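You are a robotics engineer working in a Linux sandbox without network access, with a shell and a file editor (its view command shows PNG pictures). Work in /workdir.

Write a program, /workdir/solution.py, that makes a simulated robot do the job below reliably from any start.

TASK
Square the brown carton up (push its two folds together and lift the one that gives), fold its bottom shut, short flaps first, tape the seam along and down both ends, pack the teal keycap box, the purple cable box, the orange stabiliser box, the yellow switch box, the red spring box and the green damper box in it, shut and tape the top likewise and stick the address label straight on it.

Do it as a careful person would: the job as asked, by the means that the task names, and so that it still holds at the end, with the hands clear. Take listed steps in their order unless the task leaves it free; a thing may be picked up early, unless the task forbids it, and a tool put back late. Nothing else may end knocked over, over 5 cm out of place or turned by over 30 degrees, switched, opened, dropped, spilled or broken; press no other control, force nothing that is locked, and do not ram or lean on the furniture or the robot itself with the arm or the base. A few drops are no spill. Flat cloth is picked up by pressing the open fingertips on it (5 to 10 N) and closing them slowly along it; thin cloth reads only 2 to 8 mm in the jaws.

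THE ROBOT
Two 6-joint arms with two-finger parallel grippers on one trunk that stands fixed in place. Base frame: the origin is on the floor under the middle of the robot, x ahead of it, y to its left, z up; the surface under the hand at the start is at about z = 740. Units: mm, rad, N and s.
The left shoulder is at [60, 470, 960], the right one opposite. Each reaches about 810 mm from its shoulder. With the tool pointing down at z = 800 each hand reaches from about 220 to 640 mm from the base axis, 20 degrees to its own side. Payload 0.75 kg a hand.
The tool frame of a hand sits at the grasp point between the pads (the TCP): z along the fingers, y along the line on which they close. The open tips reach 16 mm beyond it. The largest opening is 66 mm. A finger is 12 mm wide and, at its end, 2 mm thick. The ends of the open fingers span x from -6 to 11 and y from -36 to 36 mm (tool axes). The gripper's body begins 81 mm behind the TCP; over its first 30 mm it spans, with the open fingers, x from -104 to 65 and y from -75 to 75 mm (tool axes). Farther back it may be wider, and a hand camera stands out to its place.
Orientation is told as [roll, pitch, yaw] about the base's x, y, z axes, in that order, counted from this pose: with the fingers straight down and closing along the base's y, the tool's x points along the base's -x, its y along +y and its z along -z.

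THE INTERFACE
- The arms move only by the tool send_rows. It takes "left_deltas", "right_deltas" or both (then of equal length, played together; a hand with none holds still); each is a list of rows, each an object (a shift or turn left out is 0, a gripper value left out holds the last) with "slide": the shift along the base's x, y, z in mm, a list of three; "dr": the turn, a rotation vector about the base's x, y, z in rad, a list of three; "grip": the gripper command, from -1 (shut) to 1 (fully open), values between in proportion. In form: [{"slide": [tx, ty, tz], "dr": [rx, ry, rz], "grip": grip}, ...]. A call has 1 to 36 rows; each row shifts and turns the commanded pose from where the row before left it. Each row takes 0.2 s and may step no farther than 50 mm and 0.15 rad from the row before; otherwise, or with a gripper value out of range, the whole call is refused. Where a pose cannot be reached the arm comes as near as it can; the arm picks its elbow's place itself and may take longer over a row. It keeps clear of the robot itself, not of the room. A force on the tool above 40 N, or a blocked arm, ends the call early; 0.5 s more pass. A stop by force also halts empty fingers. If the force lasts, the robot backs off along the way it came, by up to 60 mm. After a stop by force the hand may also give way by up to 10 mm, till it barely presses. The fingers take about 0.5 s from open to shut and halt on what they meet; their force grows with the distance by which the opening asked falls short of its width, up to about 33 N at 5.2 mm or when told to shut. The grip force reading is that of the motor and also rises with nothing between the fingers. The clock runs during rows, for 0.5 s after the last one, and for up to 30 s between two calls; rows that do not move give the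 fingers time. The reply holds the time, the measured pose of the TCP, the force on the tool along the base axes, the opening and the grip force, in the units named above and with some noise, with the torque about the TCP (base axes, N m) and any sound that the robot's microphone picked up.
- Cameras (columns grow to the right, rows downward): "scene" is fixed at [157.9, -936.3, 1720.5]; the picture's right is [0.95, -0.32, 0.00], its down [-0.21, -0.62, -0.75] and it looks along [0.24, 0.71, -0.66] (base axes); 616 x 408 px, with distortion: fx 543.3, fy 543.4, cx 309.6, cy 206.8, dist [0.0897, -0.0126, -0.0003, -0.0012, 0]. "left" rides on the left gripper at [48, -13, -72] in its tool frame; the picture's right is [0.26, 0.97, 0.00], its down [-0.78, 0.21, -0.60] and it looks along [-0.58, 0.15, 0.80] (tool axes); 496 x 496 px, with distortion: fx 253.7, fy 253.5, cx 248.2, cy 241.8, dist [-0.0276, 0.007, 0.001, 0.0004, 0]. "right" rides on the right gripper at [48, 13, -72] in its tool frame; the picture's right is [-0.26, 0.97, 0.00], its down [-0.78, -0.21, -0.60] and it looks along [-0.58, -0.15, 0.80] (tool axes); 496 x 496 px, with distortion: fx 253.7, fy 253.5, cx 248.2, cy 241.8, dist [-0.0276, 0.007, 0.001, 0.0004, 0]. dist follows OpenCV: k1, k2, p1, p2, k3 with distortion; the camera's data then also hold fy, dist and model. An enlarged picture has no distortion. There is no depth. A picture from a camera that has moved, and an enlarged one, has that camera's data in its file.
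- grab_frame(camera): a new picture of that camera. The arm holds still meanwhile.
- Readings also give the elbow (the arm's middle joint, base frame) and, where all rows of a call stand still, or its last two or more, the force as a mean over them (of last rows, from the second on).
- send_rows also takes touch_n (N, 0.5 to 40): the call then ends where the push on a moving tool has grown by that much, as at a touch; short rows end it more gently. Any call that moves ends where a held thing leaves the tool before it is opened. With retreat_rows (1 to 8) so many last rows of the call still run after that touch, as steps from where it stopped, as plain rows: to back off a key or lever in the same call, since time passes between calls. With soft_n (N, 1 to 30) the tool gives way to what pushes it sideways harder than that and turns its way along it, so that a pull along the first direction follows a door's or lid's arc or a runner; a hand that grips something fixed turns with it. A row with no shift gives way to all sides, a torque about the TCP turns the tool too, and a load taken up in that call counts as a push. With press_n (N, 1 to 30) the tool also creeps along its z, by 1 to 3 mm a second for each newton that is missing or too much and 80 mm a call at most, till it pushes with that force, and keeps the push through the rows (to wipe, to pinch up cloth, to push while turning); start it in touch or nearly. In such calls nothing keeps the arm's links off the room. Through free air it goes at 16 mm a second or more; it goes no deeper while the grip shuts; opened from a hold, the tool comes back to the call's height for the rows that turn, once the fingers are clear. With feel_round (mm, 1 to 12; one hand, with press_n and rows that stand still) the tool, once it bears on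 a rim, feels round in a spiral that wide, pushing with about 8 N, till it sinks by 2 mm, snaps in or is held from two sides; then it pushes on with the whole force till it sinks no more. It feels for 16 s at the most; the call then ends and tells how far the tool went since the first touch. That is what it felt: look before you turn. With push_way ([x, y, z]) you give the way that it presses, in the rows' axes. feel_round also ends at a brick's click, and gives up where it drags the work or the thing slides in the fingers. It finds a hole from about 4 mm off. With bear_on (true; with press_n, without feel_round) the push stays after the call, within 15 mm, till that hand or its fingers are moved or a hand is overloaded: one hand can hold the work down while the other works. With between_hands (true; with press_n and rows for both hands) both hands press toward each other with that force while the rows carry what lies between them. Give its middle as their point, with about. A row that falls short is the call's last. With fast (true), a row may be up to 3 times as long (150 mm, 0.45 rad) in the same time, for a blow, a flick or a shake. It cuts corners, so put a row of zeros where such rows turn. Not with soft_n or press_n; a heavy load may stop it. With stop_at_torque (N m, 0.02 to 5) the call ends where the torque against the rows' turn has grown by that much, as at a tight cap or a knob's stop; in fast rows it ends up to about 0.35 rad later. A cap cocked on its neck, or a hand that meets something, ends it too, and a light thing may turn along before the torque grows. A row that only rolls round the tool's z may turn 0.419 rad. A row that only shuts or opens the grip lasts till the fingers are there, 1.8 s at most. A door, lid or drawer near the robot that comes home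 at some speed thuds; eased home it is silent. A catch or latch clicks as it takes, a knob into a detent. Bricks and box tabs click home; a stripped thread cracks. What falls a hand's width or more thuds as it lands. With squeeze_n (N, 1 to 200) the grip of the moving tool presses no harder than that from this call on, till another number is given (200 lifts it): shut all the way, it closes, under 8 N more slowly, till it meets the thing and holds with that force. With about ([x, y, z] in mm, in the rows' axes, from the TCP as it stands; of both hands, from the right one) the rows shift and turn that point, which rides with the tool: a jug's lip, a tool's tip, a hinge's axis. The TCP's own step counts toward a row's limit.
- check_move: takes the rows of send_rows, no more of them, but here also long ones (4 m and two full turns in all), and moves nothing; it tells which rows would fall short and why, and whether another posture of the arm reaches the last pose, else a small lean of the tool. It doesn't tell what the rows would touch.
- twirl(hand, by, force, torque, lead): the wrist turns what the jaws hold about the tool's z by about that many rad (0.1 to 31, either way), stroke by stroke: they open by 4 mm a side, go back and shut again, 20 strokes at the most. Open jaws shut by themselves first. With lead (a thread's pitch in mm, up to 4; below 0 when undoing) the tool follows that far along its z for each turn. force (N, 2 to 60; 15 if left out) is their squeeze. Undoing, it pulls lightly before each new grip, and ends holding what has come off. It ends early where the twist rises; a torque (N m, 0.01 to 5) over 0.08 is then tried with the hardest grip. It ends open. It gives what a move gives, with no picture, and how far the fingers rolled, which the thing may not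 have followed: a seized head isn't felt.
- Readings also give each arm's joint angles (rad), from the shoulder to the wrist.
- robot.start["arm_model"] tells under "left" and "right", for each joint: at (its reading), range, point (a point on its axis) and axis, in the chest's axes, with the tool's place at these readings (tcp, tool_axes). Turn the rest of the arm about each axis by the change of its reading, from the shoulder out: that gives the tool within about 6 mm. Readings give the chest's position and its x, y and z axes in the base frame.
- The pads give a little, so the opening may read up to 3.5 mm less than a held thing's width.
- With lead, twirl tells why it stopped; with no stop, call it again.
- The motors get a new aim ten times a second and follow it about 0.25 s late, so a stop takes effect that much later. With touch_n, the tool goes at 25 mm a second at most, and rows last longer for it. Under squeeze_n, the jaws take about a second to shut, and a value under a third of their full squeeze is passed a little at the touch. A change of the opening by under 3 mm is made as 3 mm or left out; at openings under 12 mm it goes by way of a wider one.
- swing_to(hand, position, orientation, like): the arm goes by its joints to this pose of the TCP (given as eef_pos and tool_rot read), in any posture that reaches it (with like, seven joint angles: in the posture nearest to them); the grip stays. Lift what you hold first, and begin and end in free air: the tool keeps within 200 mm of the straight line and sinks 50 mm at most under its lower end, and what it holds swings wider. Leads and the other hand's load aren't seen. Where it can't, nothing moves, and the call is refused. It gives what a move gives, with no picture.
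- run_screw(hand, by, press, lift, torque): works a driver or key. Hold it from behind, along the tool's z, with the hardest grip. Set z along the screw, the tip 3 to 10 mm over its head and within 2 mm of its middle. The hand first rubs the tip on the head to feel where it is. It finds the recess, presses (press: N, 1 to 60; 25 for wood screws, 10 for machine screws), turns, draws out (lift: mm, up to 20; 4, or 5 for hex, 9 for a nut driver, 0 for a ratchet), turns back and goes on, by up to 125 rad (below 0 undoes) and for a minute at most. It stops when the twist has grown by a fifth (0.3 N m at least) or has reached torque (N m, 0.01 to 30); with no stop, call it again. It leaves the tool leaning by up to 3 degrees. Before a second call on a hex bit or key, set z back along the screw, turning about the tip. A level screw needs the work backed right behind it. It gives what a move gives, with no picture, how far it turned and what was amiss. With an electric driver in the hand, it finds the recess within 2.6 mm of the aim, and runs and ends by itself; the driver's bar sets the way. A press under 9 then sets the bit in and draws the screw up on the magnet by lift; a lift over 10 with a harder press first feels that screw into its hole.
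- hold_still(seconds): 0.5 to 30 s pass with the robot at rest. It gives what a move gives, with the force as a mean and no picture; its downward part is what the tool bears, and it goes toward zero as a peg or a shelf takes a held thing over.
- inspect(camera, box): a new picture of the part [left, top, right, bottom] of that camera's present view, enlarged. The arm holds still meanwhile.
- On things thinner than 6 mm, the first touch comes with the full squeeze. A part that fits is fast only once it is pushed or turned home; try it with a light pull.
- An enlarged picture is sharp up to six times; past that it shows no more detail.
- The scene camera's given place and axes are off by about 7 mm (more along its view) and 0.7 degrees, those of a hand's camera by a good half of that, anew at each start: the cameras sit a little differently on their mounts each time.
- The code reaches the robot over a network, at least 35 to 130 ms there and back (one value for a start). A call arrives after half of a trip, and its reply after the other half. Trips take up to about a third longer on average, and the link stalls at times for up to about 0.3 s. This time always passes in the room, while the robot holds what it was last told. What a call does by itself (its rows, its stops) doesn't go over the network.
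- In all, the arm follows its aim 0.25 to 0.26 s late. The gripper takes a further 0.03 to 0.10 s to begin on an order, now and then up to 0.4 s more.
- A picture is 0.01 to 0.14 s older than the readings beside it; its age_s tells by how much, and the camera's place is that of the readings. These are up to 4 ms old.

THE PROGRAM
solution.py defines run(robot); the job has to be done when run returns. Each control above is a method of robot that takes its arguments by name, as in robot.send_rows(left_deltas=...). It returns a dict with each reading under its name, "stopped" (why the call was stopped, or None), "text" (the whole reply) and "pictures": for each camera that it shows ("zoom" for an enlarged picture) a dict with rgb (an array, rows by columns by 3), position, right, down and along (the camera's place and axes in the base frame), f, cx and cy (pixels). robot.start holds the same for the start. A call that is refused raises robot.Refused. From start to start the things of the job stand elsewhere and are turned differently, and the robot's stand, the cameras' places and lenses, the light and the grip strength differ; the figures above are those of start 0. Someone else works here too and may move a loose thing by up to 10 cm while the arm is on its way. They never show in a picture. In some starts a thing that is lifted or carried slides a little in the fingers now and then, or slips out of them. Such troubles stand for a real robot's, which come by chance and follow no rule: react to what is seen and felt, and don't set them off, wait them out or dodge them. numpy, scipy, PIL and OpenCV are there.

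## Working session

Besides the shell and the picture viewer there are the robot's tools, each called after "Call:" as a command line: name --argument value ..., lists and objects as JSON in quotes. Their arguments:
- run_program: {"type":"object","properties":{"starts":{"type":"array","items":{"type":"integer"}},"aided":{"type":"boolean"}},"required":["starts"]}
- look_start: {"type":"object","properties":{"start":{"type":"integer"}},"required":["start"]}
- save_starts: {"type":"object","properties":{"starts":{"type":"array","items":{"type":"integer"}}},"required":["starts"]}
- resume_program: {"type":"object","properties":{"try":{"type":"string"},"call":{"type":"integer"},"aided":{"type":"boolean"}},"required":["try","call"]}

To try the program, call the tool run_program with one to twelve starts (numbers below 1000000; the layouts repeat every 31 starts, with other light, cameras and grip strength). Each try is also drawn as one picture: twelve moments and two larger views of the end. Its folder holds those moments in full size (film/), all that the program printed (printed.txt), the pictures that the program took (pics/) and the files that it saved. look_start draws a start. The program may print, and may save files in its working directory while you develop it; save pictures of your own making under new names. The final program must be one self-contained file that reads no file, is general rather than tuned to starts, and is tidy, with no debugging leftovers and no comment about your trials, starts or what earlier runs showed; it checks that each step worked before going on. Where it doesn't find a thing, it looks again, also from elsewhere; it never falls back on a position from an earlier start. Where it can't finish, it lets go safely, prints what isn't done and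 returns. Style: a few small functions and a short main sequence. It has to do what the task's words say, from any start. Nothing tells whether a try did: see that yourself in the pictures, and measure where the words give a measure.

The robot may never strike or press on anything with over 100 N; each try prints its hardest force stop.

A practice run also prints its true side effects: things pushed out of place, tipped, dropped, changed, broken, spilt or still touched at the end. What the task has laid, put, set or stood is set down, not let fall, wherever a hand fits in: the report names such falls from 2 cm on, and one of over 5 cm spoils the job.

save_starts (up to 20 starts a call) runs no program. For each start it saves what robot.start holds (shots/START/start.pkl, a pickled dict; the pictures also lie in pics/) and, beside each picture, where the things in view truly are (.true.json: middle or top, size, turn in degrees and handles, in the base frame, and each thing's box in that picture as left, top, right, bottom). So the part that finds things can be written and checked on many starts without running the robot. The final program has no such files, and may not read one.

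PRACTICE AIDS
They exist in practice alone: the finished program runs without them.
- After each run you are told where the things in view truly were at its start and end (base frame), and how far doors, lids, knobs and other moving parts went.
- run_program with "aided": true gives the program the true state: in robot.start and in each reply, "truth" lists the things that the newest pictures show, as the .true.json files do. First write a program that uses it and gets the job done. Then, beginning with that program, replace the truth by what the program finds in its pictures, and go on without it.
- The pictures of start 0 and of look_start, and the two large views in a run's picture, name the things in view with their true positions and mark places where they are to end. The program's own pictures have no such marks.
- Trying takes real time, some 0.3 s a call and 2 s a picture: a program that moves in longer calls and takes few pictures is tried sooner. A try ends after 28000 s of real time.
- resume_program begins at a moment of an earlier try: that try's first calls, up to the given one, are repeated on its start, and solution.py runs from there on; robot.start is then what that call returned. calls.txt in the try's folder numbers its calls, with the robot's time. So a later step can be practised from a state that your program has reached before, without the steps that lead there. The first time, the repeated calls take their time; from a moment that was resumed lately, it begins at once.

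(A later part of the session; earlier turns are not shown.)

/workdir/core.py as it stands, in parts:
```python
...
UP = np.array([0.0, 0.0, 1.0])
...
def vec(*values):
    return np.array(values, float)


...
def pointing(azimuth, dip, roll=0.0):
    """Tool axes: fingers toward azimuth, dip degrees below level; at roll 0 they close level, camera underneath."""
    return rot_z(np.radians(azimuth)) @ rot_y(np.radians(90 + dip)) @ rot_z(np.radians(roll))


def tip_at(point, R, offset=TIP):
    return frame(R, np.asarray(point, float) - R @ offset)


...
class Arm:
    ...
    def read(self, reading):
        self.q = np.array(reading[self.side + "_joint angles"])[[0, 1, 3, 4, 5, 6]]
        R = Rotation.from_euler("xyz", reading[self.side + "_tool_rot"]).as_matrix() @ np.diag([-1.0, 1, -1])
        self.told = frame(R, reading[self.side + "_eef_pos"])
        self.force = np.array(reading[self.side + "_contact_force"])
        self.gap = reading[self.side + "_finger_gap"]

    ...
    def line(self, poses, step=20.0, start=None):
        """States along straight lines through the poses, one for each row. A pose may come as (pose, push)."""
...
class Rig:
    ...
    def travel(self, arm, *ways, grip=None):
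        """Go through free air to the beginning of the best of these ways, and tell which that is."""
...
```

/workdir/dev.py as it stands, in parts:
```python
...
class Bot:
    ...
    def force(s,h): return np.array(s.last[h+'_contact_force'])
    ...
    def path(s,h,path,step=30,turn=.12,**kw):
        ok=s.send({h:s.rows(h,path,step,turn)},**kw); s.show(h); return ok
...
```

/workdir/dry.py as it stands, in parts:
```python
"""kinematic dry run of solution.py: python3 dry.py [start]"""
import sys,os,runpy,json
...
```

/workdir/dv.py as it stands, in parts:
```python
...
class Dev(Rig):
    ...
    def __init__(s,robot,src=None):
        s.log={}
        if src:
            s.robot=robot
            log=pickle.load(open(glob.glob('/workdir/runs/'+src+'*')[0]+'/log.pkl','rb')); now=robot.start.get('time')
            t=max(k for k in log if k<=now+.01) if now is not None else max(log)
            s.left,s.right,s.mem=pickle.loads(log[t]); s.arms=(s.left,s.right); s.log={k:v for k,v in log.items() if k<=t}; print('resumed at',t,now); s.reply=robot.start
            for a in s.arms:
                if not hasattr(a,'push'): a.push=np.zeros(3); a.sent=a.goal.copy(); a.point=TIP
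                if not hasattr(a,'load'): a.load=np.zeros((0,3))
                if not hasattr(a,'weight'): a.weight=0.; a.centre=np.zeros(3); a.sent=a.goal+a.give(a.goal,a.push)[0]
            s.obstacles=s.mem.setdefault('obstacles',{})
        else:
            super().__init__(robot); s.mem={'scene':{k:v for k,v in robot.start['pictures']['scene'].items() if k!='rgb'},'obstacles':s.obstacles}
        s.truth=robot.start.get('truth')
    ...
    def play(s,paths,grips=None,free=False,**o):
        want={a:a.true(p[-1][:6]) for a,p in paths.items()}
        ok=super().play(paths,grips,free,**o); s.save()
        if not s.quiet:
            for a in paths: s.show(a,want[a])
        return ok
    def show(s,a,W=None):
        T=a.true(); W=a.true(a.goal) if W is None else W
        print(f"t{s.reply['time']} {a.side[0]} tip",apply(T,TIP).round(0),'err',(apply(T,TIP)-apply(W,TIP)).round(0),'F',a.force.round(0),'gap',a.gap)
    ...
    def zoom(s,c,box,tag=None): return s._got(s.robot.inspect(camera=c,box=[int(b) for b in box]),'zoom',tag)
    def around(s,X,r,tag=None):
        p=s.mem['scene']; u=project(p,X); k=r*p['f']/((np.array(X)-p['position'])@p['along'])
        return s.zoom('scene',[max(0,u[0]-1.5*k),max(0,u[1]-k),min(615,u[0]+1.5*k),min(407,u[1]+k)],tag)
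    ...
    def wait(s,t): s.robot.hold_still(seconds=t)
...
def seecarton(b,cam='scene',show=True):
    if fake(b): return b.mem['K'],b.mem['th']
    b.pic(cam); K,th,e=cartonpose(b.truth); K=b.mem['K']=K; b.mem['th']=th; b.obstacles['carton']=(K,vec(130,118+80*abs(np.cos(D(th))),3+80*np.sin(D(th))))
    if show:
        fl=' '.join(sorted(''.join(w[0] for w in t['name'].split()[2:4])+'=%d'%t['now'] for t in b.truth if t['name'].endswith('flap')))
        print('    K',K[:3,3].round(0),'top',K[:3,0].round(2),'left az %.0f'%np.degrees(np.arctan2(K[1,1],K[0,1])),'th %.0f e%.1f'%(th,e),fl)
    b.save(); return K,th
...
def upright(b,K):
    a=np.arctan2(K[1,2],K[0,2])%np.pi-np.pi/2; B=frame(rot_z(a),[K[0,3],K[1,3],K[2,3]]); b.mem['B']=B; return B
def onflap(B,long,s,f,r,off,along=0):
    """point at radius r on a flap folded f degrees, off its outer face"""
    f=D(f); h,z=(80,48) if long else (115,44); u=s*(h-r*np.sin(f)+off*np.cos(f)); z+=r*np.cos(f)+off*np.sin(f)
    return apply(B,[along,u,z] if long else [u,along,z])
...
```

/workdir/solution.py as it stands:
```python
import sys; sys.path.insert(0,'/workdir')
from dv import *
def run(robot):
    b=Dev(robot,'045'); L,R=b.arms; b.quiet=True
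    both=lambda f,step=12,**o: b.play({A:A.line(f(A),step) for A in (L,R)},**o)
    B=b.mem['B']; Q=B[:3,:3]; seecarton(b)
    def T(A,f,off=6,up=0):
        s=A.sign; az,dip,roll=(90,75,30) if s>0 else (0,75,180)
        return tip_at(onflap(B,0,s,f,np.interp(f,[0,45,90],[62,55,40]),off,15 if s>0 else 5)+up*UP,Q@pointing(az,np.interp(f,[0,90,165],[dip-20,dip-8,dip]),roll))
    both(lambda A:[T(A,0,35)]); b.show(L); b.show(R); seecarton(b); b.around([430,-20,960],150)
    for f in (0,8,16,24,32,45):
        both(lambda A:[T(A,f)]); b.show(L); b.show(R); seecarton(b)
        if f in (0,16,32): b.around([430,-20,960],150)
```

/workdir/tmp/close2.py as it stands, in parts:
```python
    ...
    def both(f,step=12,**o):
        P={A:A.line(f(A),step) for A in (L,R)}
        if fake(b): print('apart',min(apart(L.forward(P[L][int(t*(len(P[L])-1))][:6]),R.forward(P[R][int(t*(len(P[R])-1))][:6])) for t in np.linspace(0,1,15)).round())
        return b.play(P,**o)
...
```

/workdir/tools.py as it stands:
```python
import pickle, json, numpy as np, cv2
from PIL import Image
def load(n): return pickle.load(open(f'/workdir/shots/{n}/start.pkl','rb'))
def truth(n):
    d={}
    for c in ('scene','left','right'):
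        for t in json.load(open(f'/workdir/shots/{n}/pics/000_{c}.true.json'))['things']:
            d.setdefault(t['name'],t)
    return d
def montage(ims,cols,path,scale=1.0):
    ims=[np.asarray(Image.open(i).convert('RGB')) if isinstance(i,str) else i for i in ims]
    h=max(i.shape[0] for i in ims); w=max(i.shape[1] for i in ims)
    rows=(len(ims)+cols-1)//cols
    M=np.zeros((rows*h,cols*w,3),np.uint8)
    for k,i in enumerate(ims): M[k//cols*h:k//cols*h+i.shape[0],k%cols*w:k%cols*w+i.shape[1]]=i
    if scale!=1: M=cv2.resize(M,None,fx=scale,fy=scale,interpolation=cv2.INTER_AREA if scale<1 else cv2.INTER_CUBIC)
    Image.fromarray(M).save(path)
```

Call:
resume_program --try "045_start0" --call 76 --aided true

```text
start 0: the program ran to its end; ended at 149 s after 19 calls; force stops 0; side effects: post carton left bottom is still touched; post carton right bottom is still touched; picture: runs/046_start0/film.png
truly, at the start (base frame, mm): brown carton middle [476.0, 90.0, 742.0], turned -90.0 degrees; teal keycap box middle [350.0, 297.0, 758.0], turned -171.0 degrees; brown carton inside top [434.0, 90.0, 823.0], turned -90.0 degrees; purple cable box middle [675.0, 276.0, 758.0], turned -111.0 degrees; orange stabiliser box middle [565.0, 276.0, 758.0], turned -35.0 degrees; yellow switch box middle [327.0, 436.0, 758.0], turned 48.0 degrees; red spring box middle [566.0, 486.0, 758.0], turned 163.0 degrees; green damper box middle [657.0, 169.0, 758.0], turned -115.0 degrees; address label middle [561.0, -400.0, 815.0], turned -90.0 degrees; brown carton back bottom flap middle [387.0, -70.0, 751.0], turned to 0.0 degrees (shut 90.0, open 0.0); brown carton front bottom flap middle [387.0, 90.0, 742.0], turned to 0.0 degrees (shut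 90.0, open 0.0); brown carton left bottom flap middle [391.0, 125.0, 748.0], turned to 0.0 degrees (shut 90.0, open 0.0); brown carton right bottom flap middle [391.0, -105.0, 745.0], turned to -0.0 degrees (shut 90.0, open 0.0); brown carton back wall middle [476.0, -70.0, 751.0], turned to 178.0 degrees (shut 90.0, open 0.0); brown carton left wall middle [476.0, 125.0, 748.0], turned to 2.0 degrees (shut 90.0, open 0.0); brown carton right wall middle [476.0, -105.0, 745.0], turned to 2.0 degrees (shut 90.0, open 0.0)
truly, at the end (base frame, mm): brown carton middle [398.0, -89.0, 869.0], turned -29.0 degrees; teal keycap box middle [350.0, 297.0, 758.0], turned -171.0 degrees; brown carton inside top [439.0, -18.0, 911.0], turned -29.0 degrees; orange stabiliser box middle [565.0, 276.0, 758.0], turned -35.0 degrees; yellow switch box middle [327.0, 436.0, 758.0], turned 48.0 degrees; red spring box middle [566.0, 486.0, 758.0], turned 163.0 degrees; green damper box middle [657.0, 169.0, 758.0], turned -115.0 degrees; address label middle [561.0, -400.0, 815.0], turned -90.0 degrees; brown carton left bottom flap middle [361.0, 25.0, 946.0], turned to 36.5 degrees (shut 90.0, open 0.0); brown carton right bottom flap middle [523.0, -64.0, 946.0], turned to 36.5 degrees (shut 90.0, open 0.0); brown carton left wall middle [340.0, 38.0, 869.0], turned to 87.2 degrees (shut 90.0, open 0.0); brown carton right wall middle [544.0, -77.0, 869.0], turned to 87.2 degrees (shut 90.0, open 0.0); brown carton back bottom flap middle [493.0, 63.0, 955.0], turned to -22.1 degrees (shut 90.0, open 0.0); brown carton front bottom flap middle [390.0, -103.0, 954.0], turned to -23.4 degrees (shut 90.0, open 0.0); brown carton back wall middle [485.0, 50.0, 869.0], turned to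 92.8 degrees (shut 90.0, open 0.0); brown carton left top flap middle [340.0, 38.0, 784.0], turned to 0.0 degrees (shut 90.0, open 0.0)
truly, parts that move: brown carton back bottom flap turns from 90 (shut) to 0 (open) degrees: 0 at the start, -48.6 to 0 on the way, -22.1 at the end; brown carton front bottom flap turns from 90 (shut) to 0 (open) degrees: 0 at the start, -51.5 to 0.1 on the way, -23.4 at the end; brown carton left bottom flap turns from 90 (shut) to 0 (open) degrees: 0 at the start, 0 to 36.5 on the way, 36.5 at the end; brown carton right bottom flap turns from 90 (shut) to 0 (open) degrees: -0 at the start, -0 to 36.5 on the way, 36.5 at the end; brown carton back wall turns from 90 (shut) to 0 (open) degrees: 178 at the start, 88.1 to 178 on the way, 92.8 at the end; brown carton left wall turns from 90 (shut) to 0 (open) degrees: 2 at the start, 2 to 91.9 on the way, 87.2 at the end; brown carton right wall turns from 90 (shut) to 0 (open) degrees: 2 at the start, 2 to 91.9 on the way, 87.2 at the end; brown carton right top flap turns from 90 (shut) to 0 (open) degrees: -0 at the start, -0 to -0 on the way, -0 at the end
resumed at 135.5 138.2
    K [440. -16. 869.] top [-0.  0. -1.] left az 151 th 88 e0.6 bb=-22 fb=-23 lb=0 lt=0 rb=0
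   >> right hand out of reach, approached as far as the arm can: row 2 (row 2: the arm is stretched; short by 8.0 mm
t139.3 l tip [ 311.   62. 1009.] err [0. 0. 0.] F [ 0. -1.  2.] gap 0.0
t139.3 r tip [ 602.  -77. 1012.] err [0. 0. 0.] F [-10.  -5.  -2.] gap 0.0
    K [440. -16. 869.] top [-0.  0. -1.] left az 151 th 88 e0.6 bb=-22 fb=-23 lb=0 lt=0 rb=0
t141.8 l tip [336.  44. 978.] err [-1. -2.  3.] F [-4.  7. -1.] gap 0.0
t141.8 r tip [558. -64. 990.] err [ 4. -2. 15.] F [14.  8.  3.] gap 0.0
    K [440. -16. 869.] top [-0.  0. -1.] left az 151 th 88 e0.6 bb=-22 fb=-23 lb=1 lt=0 rb=1
t143.3 l tip [341.  39. 976.] err [-3. -3.  2.] F [-6.  9. -2.] gap 0.0
t143.3 r tip [551. -63. 990.] err [ 4. -5. 16.] F [15.  8.  3.] gap 0.0
    K [441. -18. 869.] top [-0.  0. -1.] left az 151 th 88 e0.5 bb=-22 fb=-23 lb=6 lt=0 rb=7
t144.7 l tip [348.  35. 975.] err [-4. -3.  3.] F [-7.  9. -1.] gap 0.0
t144.7 r tip [545. -60. 988.] err [ 6. -6. 17.] F [11.  4.  0.] gap 0.0
    K [441. -18. 869.] top [-0.  0. -1.] left az 151 th 88 e0.6 bb=-22 fb=-23 lb=12 lt=0 rb=11
t146.1 l tip [354.  31. 972.] err [-5. -3.  3.] F [-8. 10.  0.] gap 0.0
t146.1 r tip [540. -58. 987.] err [ 7. -8. 18.] F [ 4. -0. -1.] gap 0.0
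    K [441. -19. 869.] top [-0.  0. -1.] left az 151 th 87 e0.6 bb=-22 fb=-23 lb=18 lt=0 rb=17
t147.6 l tip [360.  28. 968.] err [-5. -3.  3.] F [-8.  8.  0.] gap 0.0
t147.6 r tip [533. -54. 982.] err [ 6. -7. 18.] F [-3. -6.  0.] gap 0.0
    K [441. -20. 869.] top [-0.  0. -1.] left az 151 th 87 e0.6 bb=-22 fb=-23 lb=25 lt=0 rb=23
t149.3 l tip [369.  23. 962.] err [-4. -4.  6.] F [-8.  8.  1.] gap 0.0
t149.3 r tip [525. -49. 968.] err [ 7. -7. 12.] F [4. 1. 6.] gap 0.0
    K [441. -19. 869.] top [-0.  0. -1.] left az 151 th 87 e0.6 bb=-22 fb=-23 lb=36 lt=0 rb=36
```

```bash
cd /workdir; python3 - <<'EOF'
from tools import *
import glob
f=sorted(glob.glob('runs/046_start0/pics/*zoom.png')); montage(f[-4:],2,'tmp/m.png',1.1)
EOF
```

```text
(no output)
```

View /workdir/tmp/m.png

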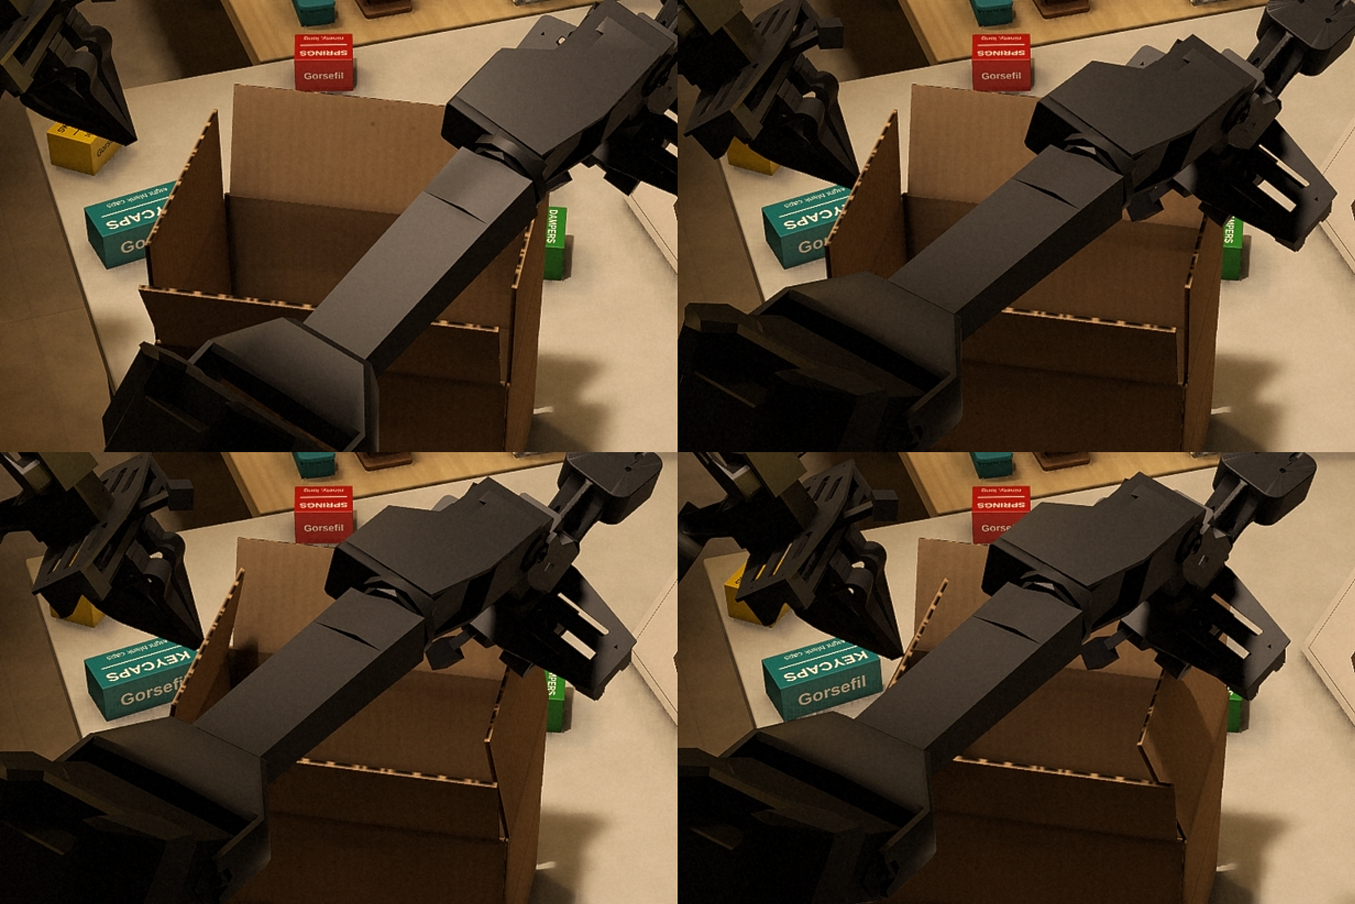

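```bash
cd /workdir; sed -i 's/k<=now+.01/k<=now+.55/' dv.py; python3 - <<'EOF'
s=open('solution.py').read()
i=s.index("    both(lambda A:[T(A,0,35)]); b.show")
s=s[:i]+'''    b.show(L); b.show(R); print([len(A.line([T(A,0,35)],12)) for A in (L,R)],[len(A.line([T(A,0,35),T(A,0)],12)) for A in (L,R)])
    both(lambda A:[T(A,0,35),T(A,0),T(A,15)]); b.show(L); b.show(R); seecarton(b); b.around([430,-20,960],150)
    for f in (30,45,60):
        both(lambda A:[T(A,f)]); b.show(L); b.show(R); seecarton(b)
        b.around([430,-20,960],150)
'''
open('solution.py','w').write(s)
EOF
```

```text
(no output)
```

Call:
resume_program --try "045_start0" --call 76 --aided true

```text
start 0: the program ran to its end; ended at 146 s after 13 calls; force stops 0; side effects: post carton left bottom is still touched; post carton back bottom is still touched; post carton right bottom is still touched; picture: runs/047_start0/film.png
truly, at the start (base frame, mm): brown carton middle [476.0, 90.0, 742.0], turned -90.0 degrees; teal keycap box middle [350.0, 297.0, 758.0], turned -171.0 degrees; brown carton inside top [434.0, 90.0, 823.0], turned -90.0 degrees; purple cable box middle [675.0, 276.0, 758.0], turned -111.0 degrees; orange stabiliser box middle [565.0, 276.0, 758.0], turned -35.0 degrees; yellow switch box middle [327.0, 436.0, 758.0], turned 48.0 degrees; red spring box middle [566.0, 486.0, 758.0], turned 163.0 degrees; green damper box middle [657.0, 169.0, 758.0], turned -115.0 degrees; address label middle [561.0, -400.0, 815.0], turned -90.0 degrees; brown carton back bottom flap middle [387.0, -70.0, 751.0], turned to 0.0 degrees (shut 90.0, open 0.0); brown carton front bottom flap middle [387.0, 90.0, 742.0], turned to 0.0 degrees (shut 90.0, open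 0.0); brown carton left bottom flap middle [391.0, 125.0, 748.0], turned to 0.0 degrees (shut 90.0, open 0.0); brown carton right bottom flap middle [391.0, -105.0, 745.0], turned to -0.0 degrees (shut 90.0, open 0.0); brown carton back wall middle [476.0, -70.0, 751.0], turned to 178.0 degrees (shut 90.0, open 0.0); brown carton left wall middle [476.0, 125.0, 748.0], turned to 2.0 degrees (shut 90.0, open 0.0); brown carton right wall middle [476.0, -105.0, 745.0], turned to 2.0 degrees (shut 90.0, open 0.0)
truly, at the end (base frame, mm): brown carton middle [339.0, -90.0, 869.0], turned -6.0 degrees; teal keycap box middle [350.0, 297.0, 758.0], turned -171.0 degrees; purple cable box middle [675.0, 276.0, 758.0], turned -111.0 degrees; orange stabiliser box middle [565.0, 276.0, 758.0], turned -35.0 degrees; yellow switch box middle [327.0, 436.0, 758.0], turned 48.0 degrees; red spring box middle [566.0, 486.0, 758.0], turned 163.0 degrees; green damper box middle [657.0, 169.0, 758.0], turned -115.0 degrees; address label middle [561.0, -400.0, 815.0], turned -90.0 degrees; brown carton right bottom flap middle [506.0, -39.0, 952.0], turned to 19.0 degrees (shut 90.0, open 0.0); brown carton right wall middle [515.0, -49.0, 869.0], turned to 47.0 degrees (shut 90.0, open 0.0); brown carton back bottom flap middle [462.0, 38.0, 953.0], turned to -29.2 degrees (shut 90.0, open 0.0); brown carton left bottom flap middle [286.0, -25.0, 954.0], turned to 5.4 degrees (shut 90.0, open 0.0); brown carton back wall middle [460.0, 19.0, 869.0], turned to 133.0 degrees (shut 90.0, open 0.0); brown carton left wall middle [284.0, -22.0, 869.0], turned to 47.0 degrees (shut 90.0, open 0.0); brown carton front bottom flap middle [337.0, -106.0, 955.0], turned to -23.2 degrees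 (shut 90.0, open 0.0); brown carton right top flap middle [515.0, -49.0, 784.0], turned to -0.0 degrees (shut 90.0, open 0.0)
truly, parts that move: brown carton back bottom flap turns from 90 (shut) to 0 (open) degrees: 0 at the start, -29.2 to 0 on the way, -29.2 at the end; brown carton front bottom flap turns from 90 (shut) to 0 (open) degrees: 0 at the start, -23.4 to 0 on the way, -23.2 at the end; brown carton left bottom flap turns from 90 (shut) to 0 (open) degrees: 0 at the start, 0 to 12.1 on the way, 5.4 at the end; brown carton right bottom flap turns from 90 (shut) to 0 (open) degrees: -0 at the start, -0 to 21.1 on the way, 19 at the end; brown carton back wall turns from 90 (shut) to 0 (open) degrees: 178 at the start, 92 to 178 on the way, 133 at the end; brown carton left wall turns from 90 (shut) to 0 (open) degrees: 2 at the start, 2 to 88 on the way, 47 at the end; brown carton right wall turns from 90 (shut) to 0 (open) degrees: 2 at the start, 2 to 88 on the way, 47 at the end; brown carton left top flap turns from 90 (shut) to 0 (open) degrees: 0 at the start, 0 to 0 on the way, 0 at the end
resumed at 138.5 138.2
    K [440. -16. 869.] top [-0. -0. -1.] left az 151 th 88 e0.6 bb=-22 fb=-23 lb=0 rb=0
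t138.2 l tip [ 310.   62. 1014.] err [-0. -1. -0.] F [-2.  6. -1.] gap 0.0
t138.2 r tip [ 585.  -78. 1015.] err [0. 0. 0.] F [-10.  -5.  -2.] gap 0.0
[4, 4] [7, 7]
t141.2 l tip [347.  38. 971.] err [-4. -1. -1.] F [-8. 10. -2.] gap 0.0
t141.2 r tip [546. -62. 976.] err [ 5. -7.  4.] F [10.  3. -0.] gap 0.0
    K [440. -18. 869.] top [-0. -0. -1.] left az 150 th 85 e0.6 bb=-22 fb=-23 lb=12 rb=14
t142.8 l tip [360.  31. 964.] err [-3. -1. -2.] F [-6.  9. -2.] gap 0.0
t142.8 r tip [533. -53. 973.] err [ 5. -5.  7.] F [ 4. -1.  0.] gap 0.0
    K [420. -48. 869.] top [-0.  0. -1.] left az 169 th 60 e0.5 bb=-22 fb=-23 lb=6 rb=21
t144.5 l tip [370.  26. 958.] err [-3. -0.  2.] F [-7. 10.  0.] gap 0.0
t144.5 r tip [522. -47. 961.] err [ 4. -5.  5.] F [-3. -5.  3.] gap 0.0
    K [407. -42. 869.] top [ 0.  0. -1.] left az 173 th 55 e0.5 bb=-23 fb=-23 lb=3 rb=20
t146.1 l tip [374.  24. 947.] err [-4. -0.  4.] F [-6.  5.  4.] gap 0.0
t146.1 r tip [518. -43. 949.] err [ 5. -3.  6.] F [-3. -6.  1.] gap 0.0
    K [399. -36. 869.] top [-0. -0. -1.] left az 174 th 47 e0.6 bb=-29 fb=-23 lb=5 rb=19
```

```bash
cd /workdir; cat > solution.py <<'EOF'
import sys; sys.path.insert(0,'/workdir')
from dv import *
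def run(robot):
    b=Dev(robot,'040'); L,R=b.arms; b.quiet=True
    K,th=seecarton(b); B=upright(b,K); Q=B[:3,:3]
    both=lambda f,step=12,**o: b.play({A:A.line(f(A),step) for A in (L,R)},**o)
    def S(A,f,off=-3,up=0):
        s=-A.sign; return tip_at(onflap(B,1,s,f,55,off)+up*UP,Q@pointing(-90*s,np.interp(-f,[0,90],[55,75]),-90*s))
    for A in (L,R): b.travel(A,[S(A,0,-30,70),S(A,0,-30)]+[S(A,f) for f in range(0,-70,-15)],grip=-1)
    both(lambda A:[S(A,0,-30)]+[S(A,f) for f in (0,-20,-40,-66)])
    both(lambda A:[S(A,-30,-3,0),S(A,-10,-15,70)],20); seecarton(b)
    def T(A,f,off=6,up=0):
        s=A.sign; return tip_at(onflap(B,0,s,f,42,off,0)+up*UP,Q@(pointing(50,66,0) if s>0 else pointing(-20,72,180)))
    def G(A,f,off=6,r=66,up=0):
        s=-A.sign; return tip_at(onflap(B,1,s,f,r,off)+up*UP,Q@pointing(-90*s,np.interp(f,[-30,30,90],[20,25,30]),0))
    for top in (146,153,160):
        K,th=seecarton(b,show=False); B=upright(b,K); Q=B[:3,:3]; b.obstacles['carton']=(K,vec(130,118,115))
        for A in (L,R): b.travel(A,[T(A,75,6,110)]+[T(A,f) for f in range(75,170,15)],grip=-1)
        both(lambda A:[T(A,f) for f in np.linspace(75,top,6)]); b.wait(12); seecarton(b)
        both(lambda A:[T(A,f) for f in (135,110,90)]+[T(A,75,6,110)],20)
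        K,th=seecarton(b); B=upright(b,K); Q=B[:3,:3]; b.obstacles['carton']=(K,vec(130,118,115))
        for A in (L,R): b.travel(A,[G(A,-25,50,58,30)]+[G(A,f) for f in range(-30,100,15)],grip=-1)
        both(lambda A:[G(A,f) for f in range(-25,26,10)]); b.show(L); b.show(R); seecarton(b)
        both(lambda A:[G(A,f) for f in (35,)],8); b.wait(2); b.show(L); b.show(R); seecarton(b)
        if abs(L.force[1])<16: break
        both(lambda A:[G(A,0),G(A,0,50)],12)
        for A in (L,R): b.travel(A,[S(A,0,-30,70),S(A,0,-30)]+[S(A,f) for f in range(0,-70,-15)],grip=-1)
        both(lambda A:[S(A,0,-30)]+[S(A,f) for f in (0,-20,-40,-66)])
        both(lambda A:[S(A,-30,-3,0),S(A,-10,-15,70)],20)
EOF
T=172.1 python3 dry.py | tail -3
```

```text
resumed at 172.0 172.1
last unreachable [ 504.  -28. 1055.] [] NoneTraceback (most recent call last):
  File "/workdir/dry.py", line 38, in <module>
    os.chdir('/workdir/tmp'); runpy.run_path('/workdir/solution.py')['run'](f); print('dry ok',f.t)
                              ~~~~~~~~~~~~~~~~~~~~~~~~~~~~~~~~~~~~~~~~~~~~~^^^
  File "/workdir/solution.py", line 18, in run
    for A in (L,R): b.travel(A,[T(A,75,6,110)]+[T(A,f) for f in range(75,170,15)],grip=-1)
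                    ~~~~~~~~^^^^^^^^^^^^^^^^^^^^^^^^^^^^^^^^^^^^^^^^^^^^^^^^^^^^^^^^^^^^^^
  File "/workdir/core.py", line 308, in travel
    number, q = arm.best(*ways)
                ~~~~~~~~^^^^^^^
  File "/workdir/core.py", line 219, in best
    raise Failed(f"the {self.side} arm cannot reach {np.round(ways[0][-1][:3, 3])}")
core.Failed: the right arm cannot reach [527. -30. 890.]
```

Call:
resume_program --try "040_start0" --call 105 --aided true

```text
start 0: the program crashed; ended at 197 s after 9 calls; force stops 0; side effects: none; picture: runs/048_start0/film.png
truly, at the start (base frame, mm): brown carton middle [476.0, 90.0, 742.0], turned -90.0 degrees; teal keycap box middle [350.0, 297.0, 758.0], turned -171.0 degrees; brown carton inside top [434.0, 90.0, 823.0], turned -90.0 degrees; purple cable box middle [675.0, 276.0, 758.0], turned -111.0 degrees; orange stabiliser box middle [565.0, 276.0, 758.0], turned -35.0 degrees; yellow switch box middle [327.0, 436.0, 758.0], turned 48.0 degrees; red spring box middle [566.0, 486.0, 758.0], turned 163.0 degrees; green damper box middle [657.0, 169.0, 758.0], turned -115.0 degrees; address label middle [561.0, -400.0, 815.0], turned -90.0 degrees; brown carton back bottom flap middle [387.0, -70.0, 751.0], turned to 0.0 degrees (shut 90.0, open 0.0); brown carton front bottom flap middle [387.0, 90.0, 742.0], turned to 0.0 degrees (shut 90.0, open 0.0); brown carton left bottom flap middle [391.0, 125.0, 748.0], turned to 0.0 degrees (shut 90.0, open 0.0); brown carton right bottom flap middle [391.0, -105.0, 745.0], turned to -0.0 degrees (shut 90.0, open 0.0); brown carton back wall middle [476.0, -70.0, 751.0], turned to 178.0 degrees (shut 90.0, open 0.0); brown carton left wall middle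 [476.0, 125.0, 748.0], turned to 2.0 degrees (shut 90.0, open 0.0); brown carton right wall middle [476.0, -105.0, 745.0], turned to 2.0 degrees (shut 90.0, open 0.0)
truly, at the end (base frame, mm): brown carton middle [419.0, -100.0, 869.0], turned -6.0 degrees; teal keycap box middle [350.0, 297.0, 758.0], turned -171.0 degrees; brown carton inside top [428.0, -19.0, 911.0], turned -6.0 degrees; purple cable box middle [675.0, 276.0, 758.0], turned -111.0 degrees; orange stabiliser box middle [565.0, 276.0, 758.0], turned -35.0 degrees; yellow switch box middle [327.0, 436.0, 758.0], turned 48.0 degrees; red spring box middle [566.0, 486.0, 758.0], turned 163.0 degrees; green damper box middle [657.0, 169.0, 758.0], turned -115.0 degrees; address label middle [561.0, -400.0, 815.0], turned -90.0 degrees; brown carton front bottom flap middle [417.0, -117.0, 954.0], turned to -24.2 degrees (shut 90.0, open 0.0); brown carton left bottom flap middle [354.0, -12.0, 925.0], turned to 73.2 degrees (shut 90.0, open 0.0); brown carton back bottom flap middle [445.0, 78.0, 954.0], turned to -24.6 degrees (shut 90.0, open 0.0); brown carton right bottom flap middle [509.0, -27.0, 924.0], turned to 75.1 degrees (shut 90.0, open 0.0); brown carton left wall middle [315.0, -6.0, 869.0], turned to 87.6 degrees (shut 90.0, open 0.0); brown carton back wall middle [444.0, 61.0, 869.0], turned to 92.4 degrees (shut 90.0, open 0.0); brown carton right wall middle [547.0, -32.0, 869.0], turned to 87.6 degrees (shut 90.0, open 0.0)
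truly, parts that move: brown carton back bottom flap turns from 90 (shut) to 0 (open) degrees: 0 at the start, -54 to 0 on the way, -24.6 at the end; brown carton front bottom flap turns from 90 (shut) to 0 (open) degrees: 0 at the start, -53.3 to 0 on the way, -24.2 at the end; brown carton left bottom flap turns from 90 (shut) to 0 (open) degrees: 0 at the start, 0 to 73.4 on the way, 73.2 at the end; brown carton right bottom flap turns from 90 (shut) to 0 (open) degrees: -0 at the start, -0 to 75.3 on the way, 75.1 at the end; brown carton back wall turns from 90 (shut) to 0 (open) degrees: 178 at the start, 91.8 to 178 on the way, 92.4 at the end; brown carton left wall turns from 90 (shut) to 0 (open) degrees: 2 at the start, 2 to 87.6 on the way, 87.6 at the end; brown carton right wall turns from 90 (shut) to 0 (open) degrees: 2 at the start, 2 to 88.2 on the way, 87.6 at the end; brown carton front top flap turns from 90 (shut) to 0 (open) degrees: 3.7 at the start, 1.8 to 3.7 on the way, 1.8 at the end
resumed at 172.0 172.1
    K [432. -17. 869.] top [-0. -0. -1.] left az 174 th 87 e0.6 bb=0 fb=0 lb=73 rb=75
    K [431. -20. 869.] top [-0. -0. -1.] left az 174 th 88 e0.5 bb=-24 fb=-24 ft=1 lb=73 rb=75
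Traceback (most recent call last):
  File "solution.py", line 18, in run
    for A in (L,R): b.travel(A,[T(A,75,6,110)]+[T(A,f) for f in range(75,170,15)],grip=-1)
                    ~~~~~~~~^^^^^^^^^^^^^^^^^^^^^^^^^^^^^^^^^^^^^^^^^^^^^^^^^^^^^^^^^^^^^^
  File "/workdir/core.py", line 308, in travel
    number, q = arm.best(*ways)
                ~~~~~~~~^^^^^^^
  File "/workdir/core.py", line 219, in best
    raise Failed(f"the {self.side} arm cannot reach {np.round(ways[0][-1][:3, 3])}")
core.Failed: the right arm cannot reach [526. -34. 890.]
```

```bash
cd /workdir; tail -1 runs/048_start0/calls.txt; python3 - <<'EOF'
s=open('solution.py').read()
s=s.replace("'040'","'048'").replace("T(A,75,6,110)","T(A,75,6,85)").replace("pointing(50,66,0)","pointing(50,63,0)")
i=s.index("    for A in (L,R): b.travel(A,[S(A,0,-30,70)"); j=s.index("    def T(")
s=s[:i]+s[j:]
open('solution.py','w').write(s)
EOF
python3 dry.py | tail -3
```

```text
114 197.3 s send_rows
t226.5 l tip [436.  27. 974.] err [0. 0. 0.] F [ 0. -0.  0.] gap 0
t226.5 r tip [426. -67. 974.] err [0. 0. 0.] F [-1.  1. -0.] gap 0
dry ok 226.5
```

Call:
resume_program --try "048_start0" --call 114 --aided true

```text
start 0: the program ran to its end; ended at 314 s after 37 calls; force stops 0; side effects: post carton back bottom is still touched; post carton front bottom is still touched; picture: runs/049_start0/film.png
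truly, at the start (base frame, mm): brown carton middle [476.0, 90.0, 742.0], turned -90.0 degrees; teal keycap box middle [350.0, 297.0, 758.0], turned -171.0 degrees; brown carton inside top [434.0, 90.0, 823.0], turned -90.0 degrees; purple cable box middle [675.0, 276.0, 758.0], turned -111.0 degrees; orange stabiliser box middle [565.0, 276.0, 758.0], turned -35.0 degrees; yellow switch box middle [327.0, 436.0, 758.0], turned 48.0 degrees; red spring box middle [566.0, 486.0, 758.0], turned 163.0 degrees; green damper box middle [657.0, 169.0, 758.0], turned -115.0 degrees; address label middle [561.0, -400.0, 815.0], turned -90.0 degrees; brown carton back bottom flap middle [387.0, -70.0, 751.0], turned to 0.0 degrees (shut 90.0, open 0.0); brown carton front bottom flap middle [387.0, 90.0, 742.0], turned to 0.0 degrees (shut 90.0, open 0.0); brown carton left bottom flap middle [391.0, 125.0, 748.0], turned to 0.0 degrees (shut 90.0, open 0.0); brown carton right bottom flap middle [391.0, -105.0, 745.0], turned to -0.0 degrees (shut 90.0, open 0.0); brown carton back wall middle [476.0, -70.0, 751.0], turned to 178.0 degrees (shut 90.0, open 0.0); brown carton left wall middle [476.0, 125.0, 748.0], turned to 2.0 degrees (shut 90.0, open 0.0); brown carton right wall middle [476.0, -105.0, 745.0], turned to 2.0 degrees (shut 90.0, open 0.0)
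truly, at the end (base frame, mm): brown carton middle [411.0, -83.0, 869.0], turned -12.0 degrees; teal keycap box middle [350.0, 297.0, 758.0], turned -171.0 degrees; brown carton inside top [428.0, -3.0, 911.0], turned -12.0 degrees; purple cable box middle [675.0, 276.0, 758.0], turned -111.0 degrees; orange stabiliser box middle [565.0, 276.0, 758.0], turned -35.0 degrees; yellow switch box middle [327.0, 436.0, 758.0], turned 48.0 degrees; green damper box middle [657.0, 169.0, 758.0], turned -115.0 degrees; address label middle [561.0, -400.0, 815.0], turned -90.0 degrees; brown carton front bottom flap middle [414.0, -68.0, 954.0], turned to 23.3 degrees (shut 90.0, open 0.0); brown carton back bottom flap middle [442.0, 61.0, 954.0], turned to 23.4 degrees (shut 90.0, open 0.0); brown carton right bottom flap middle [503.0, -20.0, 918.0], turned to 83.2 degrees (shut 90.0, open 0.0); brown carton back wall middle [446.0, 77.0, 869.0], turned to 90.1 degrees (shut 90.0, open 0.0); brown carton left bottom flap middle [354.0, 13.0, 918.0], turned to 83.2 degrees (shut 90.0, open 0.0); brown carton right wall middle [543.0, -28.0, 869.0], turned to 89.9 degrees (shut 90.0, open 0.0); brown carton left wall middle [314.0, 22.0, 869.0], turned to 89.9 degrees (shut 90.0, open 0.0); brown carton front top flap middle [411.0, -82.0, 780.0], turned to 2.0 degrees (shut 90.0, open 0.0)
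truly, parts that move: brown carton back bottom flap turns from 90 (shut) to 0 (open) degrees: 0 at the start, -54 to 23.4 on the way, 23.4 at the end; brown carton front bottom flap turns from 90 (shut) to 0 (open) degrees: 0 at the start, -55 to 23.3 on the way, 23.3 at the end; brown carton left bottom flap turns from 90 (shut) to 0 (open) degrees: 0 at the start, 0 to 135.2 on the way, 83.2 at the end; brown carton right bottom flap turns from 90 (shut) to 0 (open) degrees: -0 at the start, -0 to 135.3 on the way, 83.2 at the end; brown carton back wall turns from 90 (shut) to 0 (open) degrees: 178 at the start, 88.8 to 178 on the way, 90.1 at the end; brown carton left wall turns from 90 (shut) to 0 (open) degrees: 2 at the start, 2 to 91 on the way, 89.9 at the end; brown carton right wall turns from 90 (shut) to 0 (open) degrees: 2 at the start, 2 to 91.2 on the way, 89.9 at the end; brown carton front top flap turns from 90 (shut) to 0 (open) degrees: 3.7 at the start, -1.4 to 3.7 on the way, 2 at the end
resumed at 197.3 197.3
    K [431. -20. 869.] top [-0. -0. -1.] left az 174 th 88 e0.5 bb=-24 fb=-24 ft=1 lb=73 rb=75
    K [432. -17. 869.] top [ 0.  0. -1.] left az 174 th 87 e0.5 lb=132 lt=0 rb=129 rt=0
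    K [431. -18. 869.] top [-0. -0. -1.] left az 174 th 88 e0.6 bb=-24 fb=-24 lb=80 lt=0 rb=77
t237.6 l tip [451.  47. 986.] err [13.  8.  7.] F [-4. 13.  5.] gap 0.0
t237.6 r tip [432. -82. 979.] err [ 7. -6. -1.] F [ -9. -16.   2.] gap 0.0
    K [433. -10. 869.] top [ 0. -0. -1.] left az 170 th 90 e0.5 bb=14 fb=12 ft=0 lb=80 rb=78
t239.2 l tip [460.  46. 987.] err [24. 17. 13.] F [-3. 22.  8.] gap 0.0
t239.2 r tip [439. -79. 976.] err [ 13. -15.   2.] F [-10. -26.   5.] gap 0.0
    K [433.  -7. 869.] top [-0. -0. -1.] left az 171 th 90 e0.7 bb=16 fb=16 ft=-1 lb=81 rb=80
    K [432. -11. 869.] top [-0.  0. -1.] left az 171 th 90 e0.5 lb=135 lt=0 rb=135 rt=0
    K [432. -13. 869.] top [ 0.  0. -1.] left az 171 th 90 e0.5 bb=-17 fb=-25 lb=82 rb=81 rt=0
t309.5 l tip [446.  48. 982.] err [5. 4. 2.] F [-6.  8.  2.] gap 0.0
t309.5 r tip [424. -72. 980.] err [ 1. -2.  0.] F [-6. -8.  1.] gap 0.0
    K [428.  -3. 870.] top [ 0.    0.01 -1.  ] left az 168 th 90 e0.5 bb=19 fb=15 lb=82 rb=81
t311.0 l tip [452.  44. 981.] err [13. 11.  6.] F [-5. 14.  4.] gap 0.0
t311.0 r tip [431. -67. 978.] err [ 6. -8.  3.] F [ -8. -14.   3.] gap 0.0
    K [428.  -3. 869.] top [-0. -0. -1.] left az 168 th 90 e0.6 bb=23 fb=23 ft=2 lb=83 rb=83
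```

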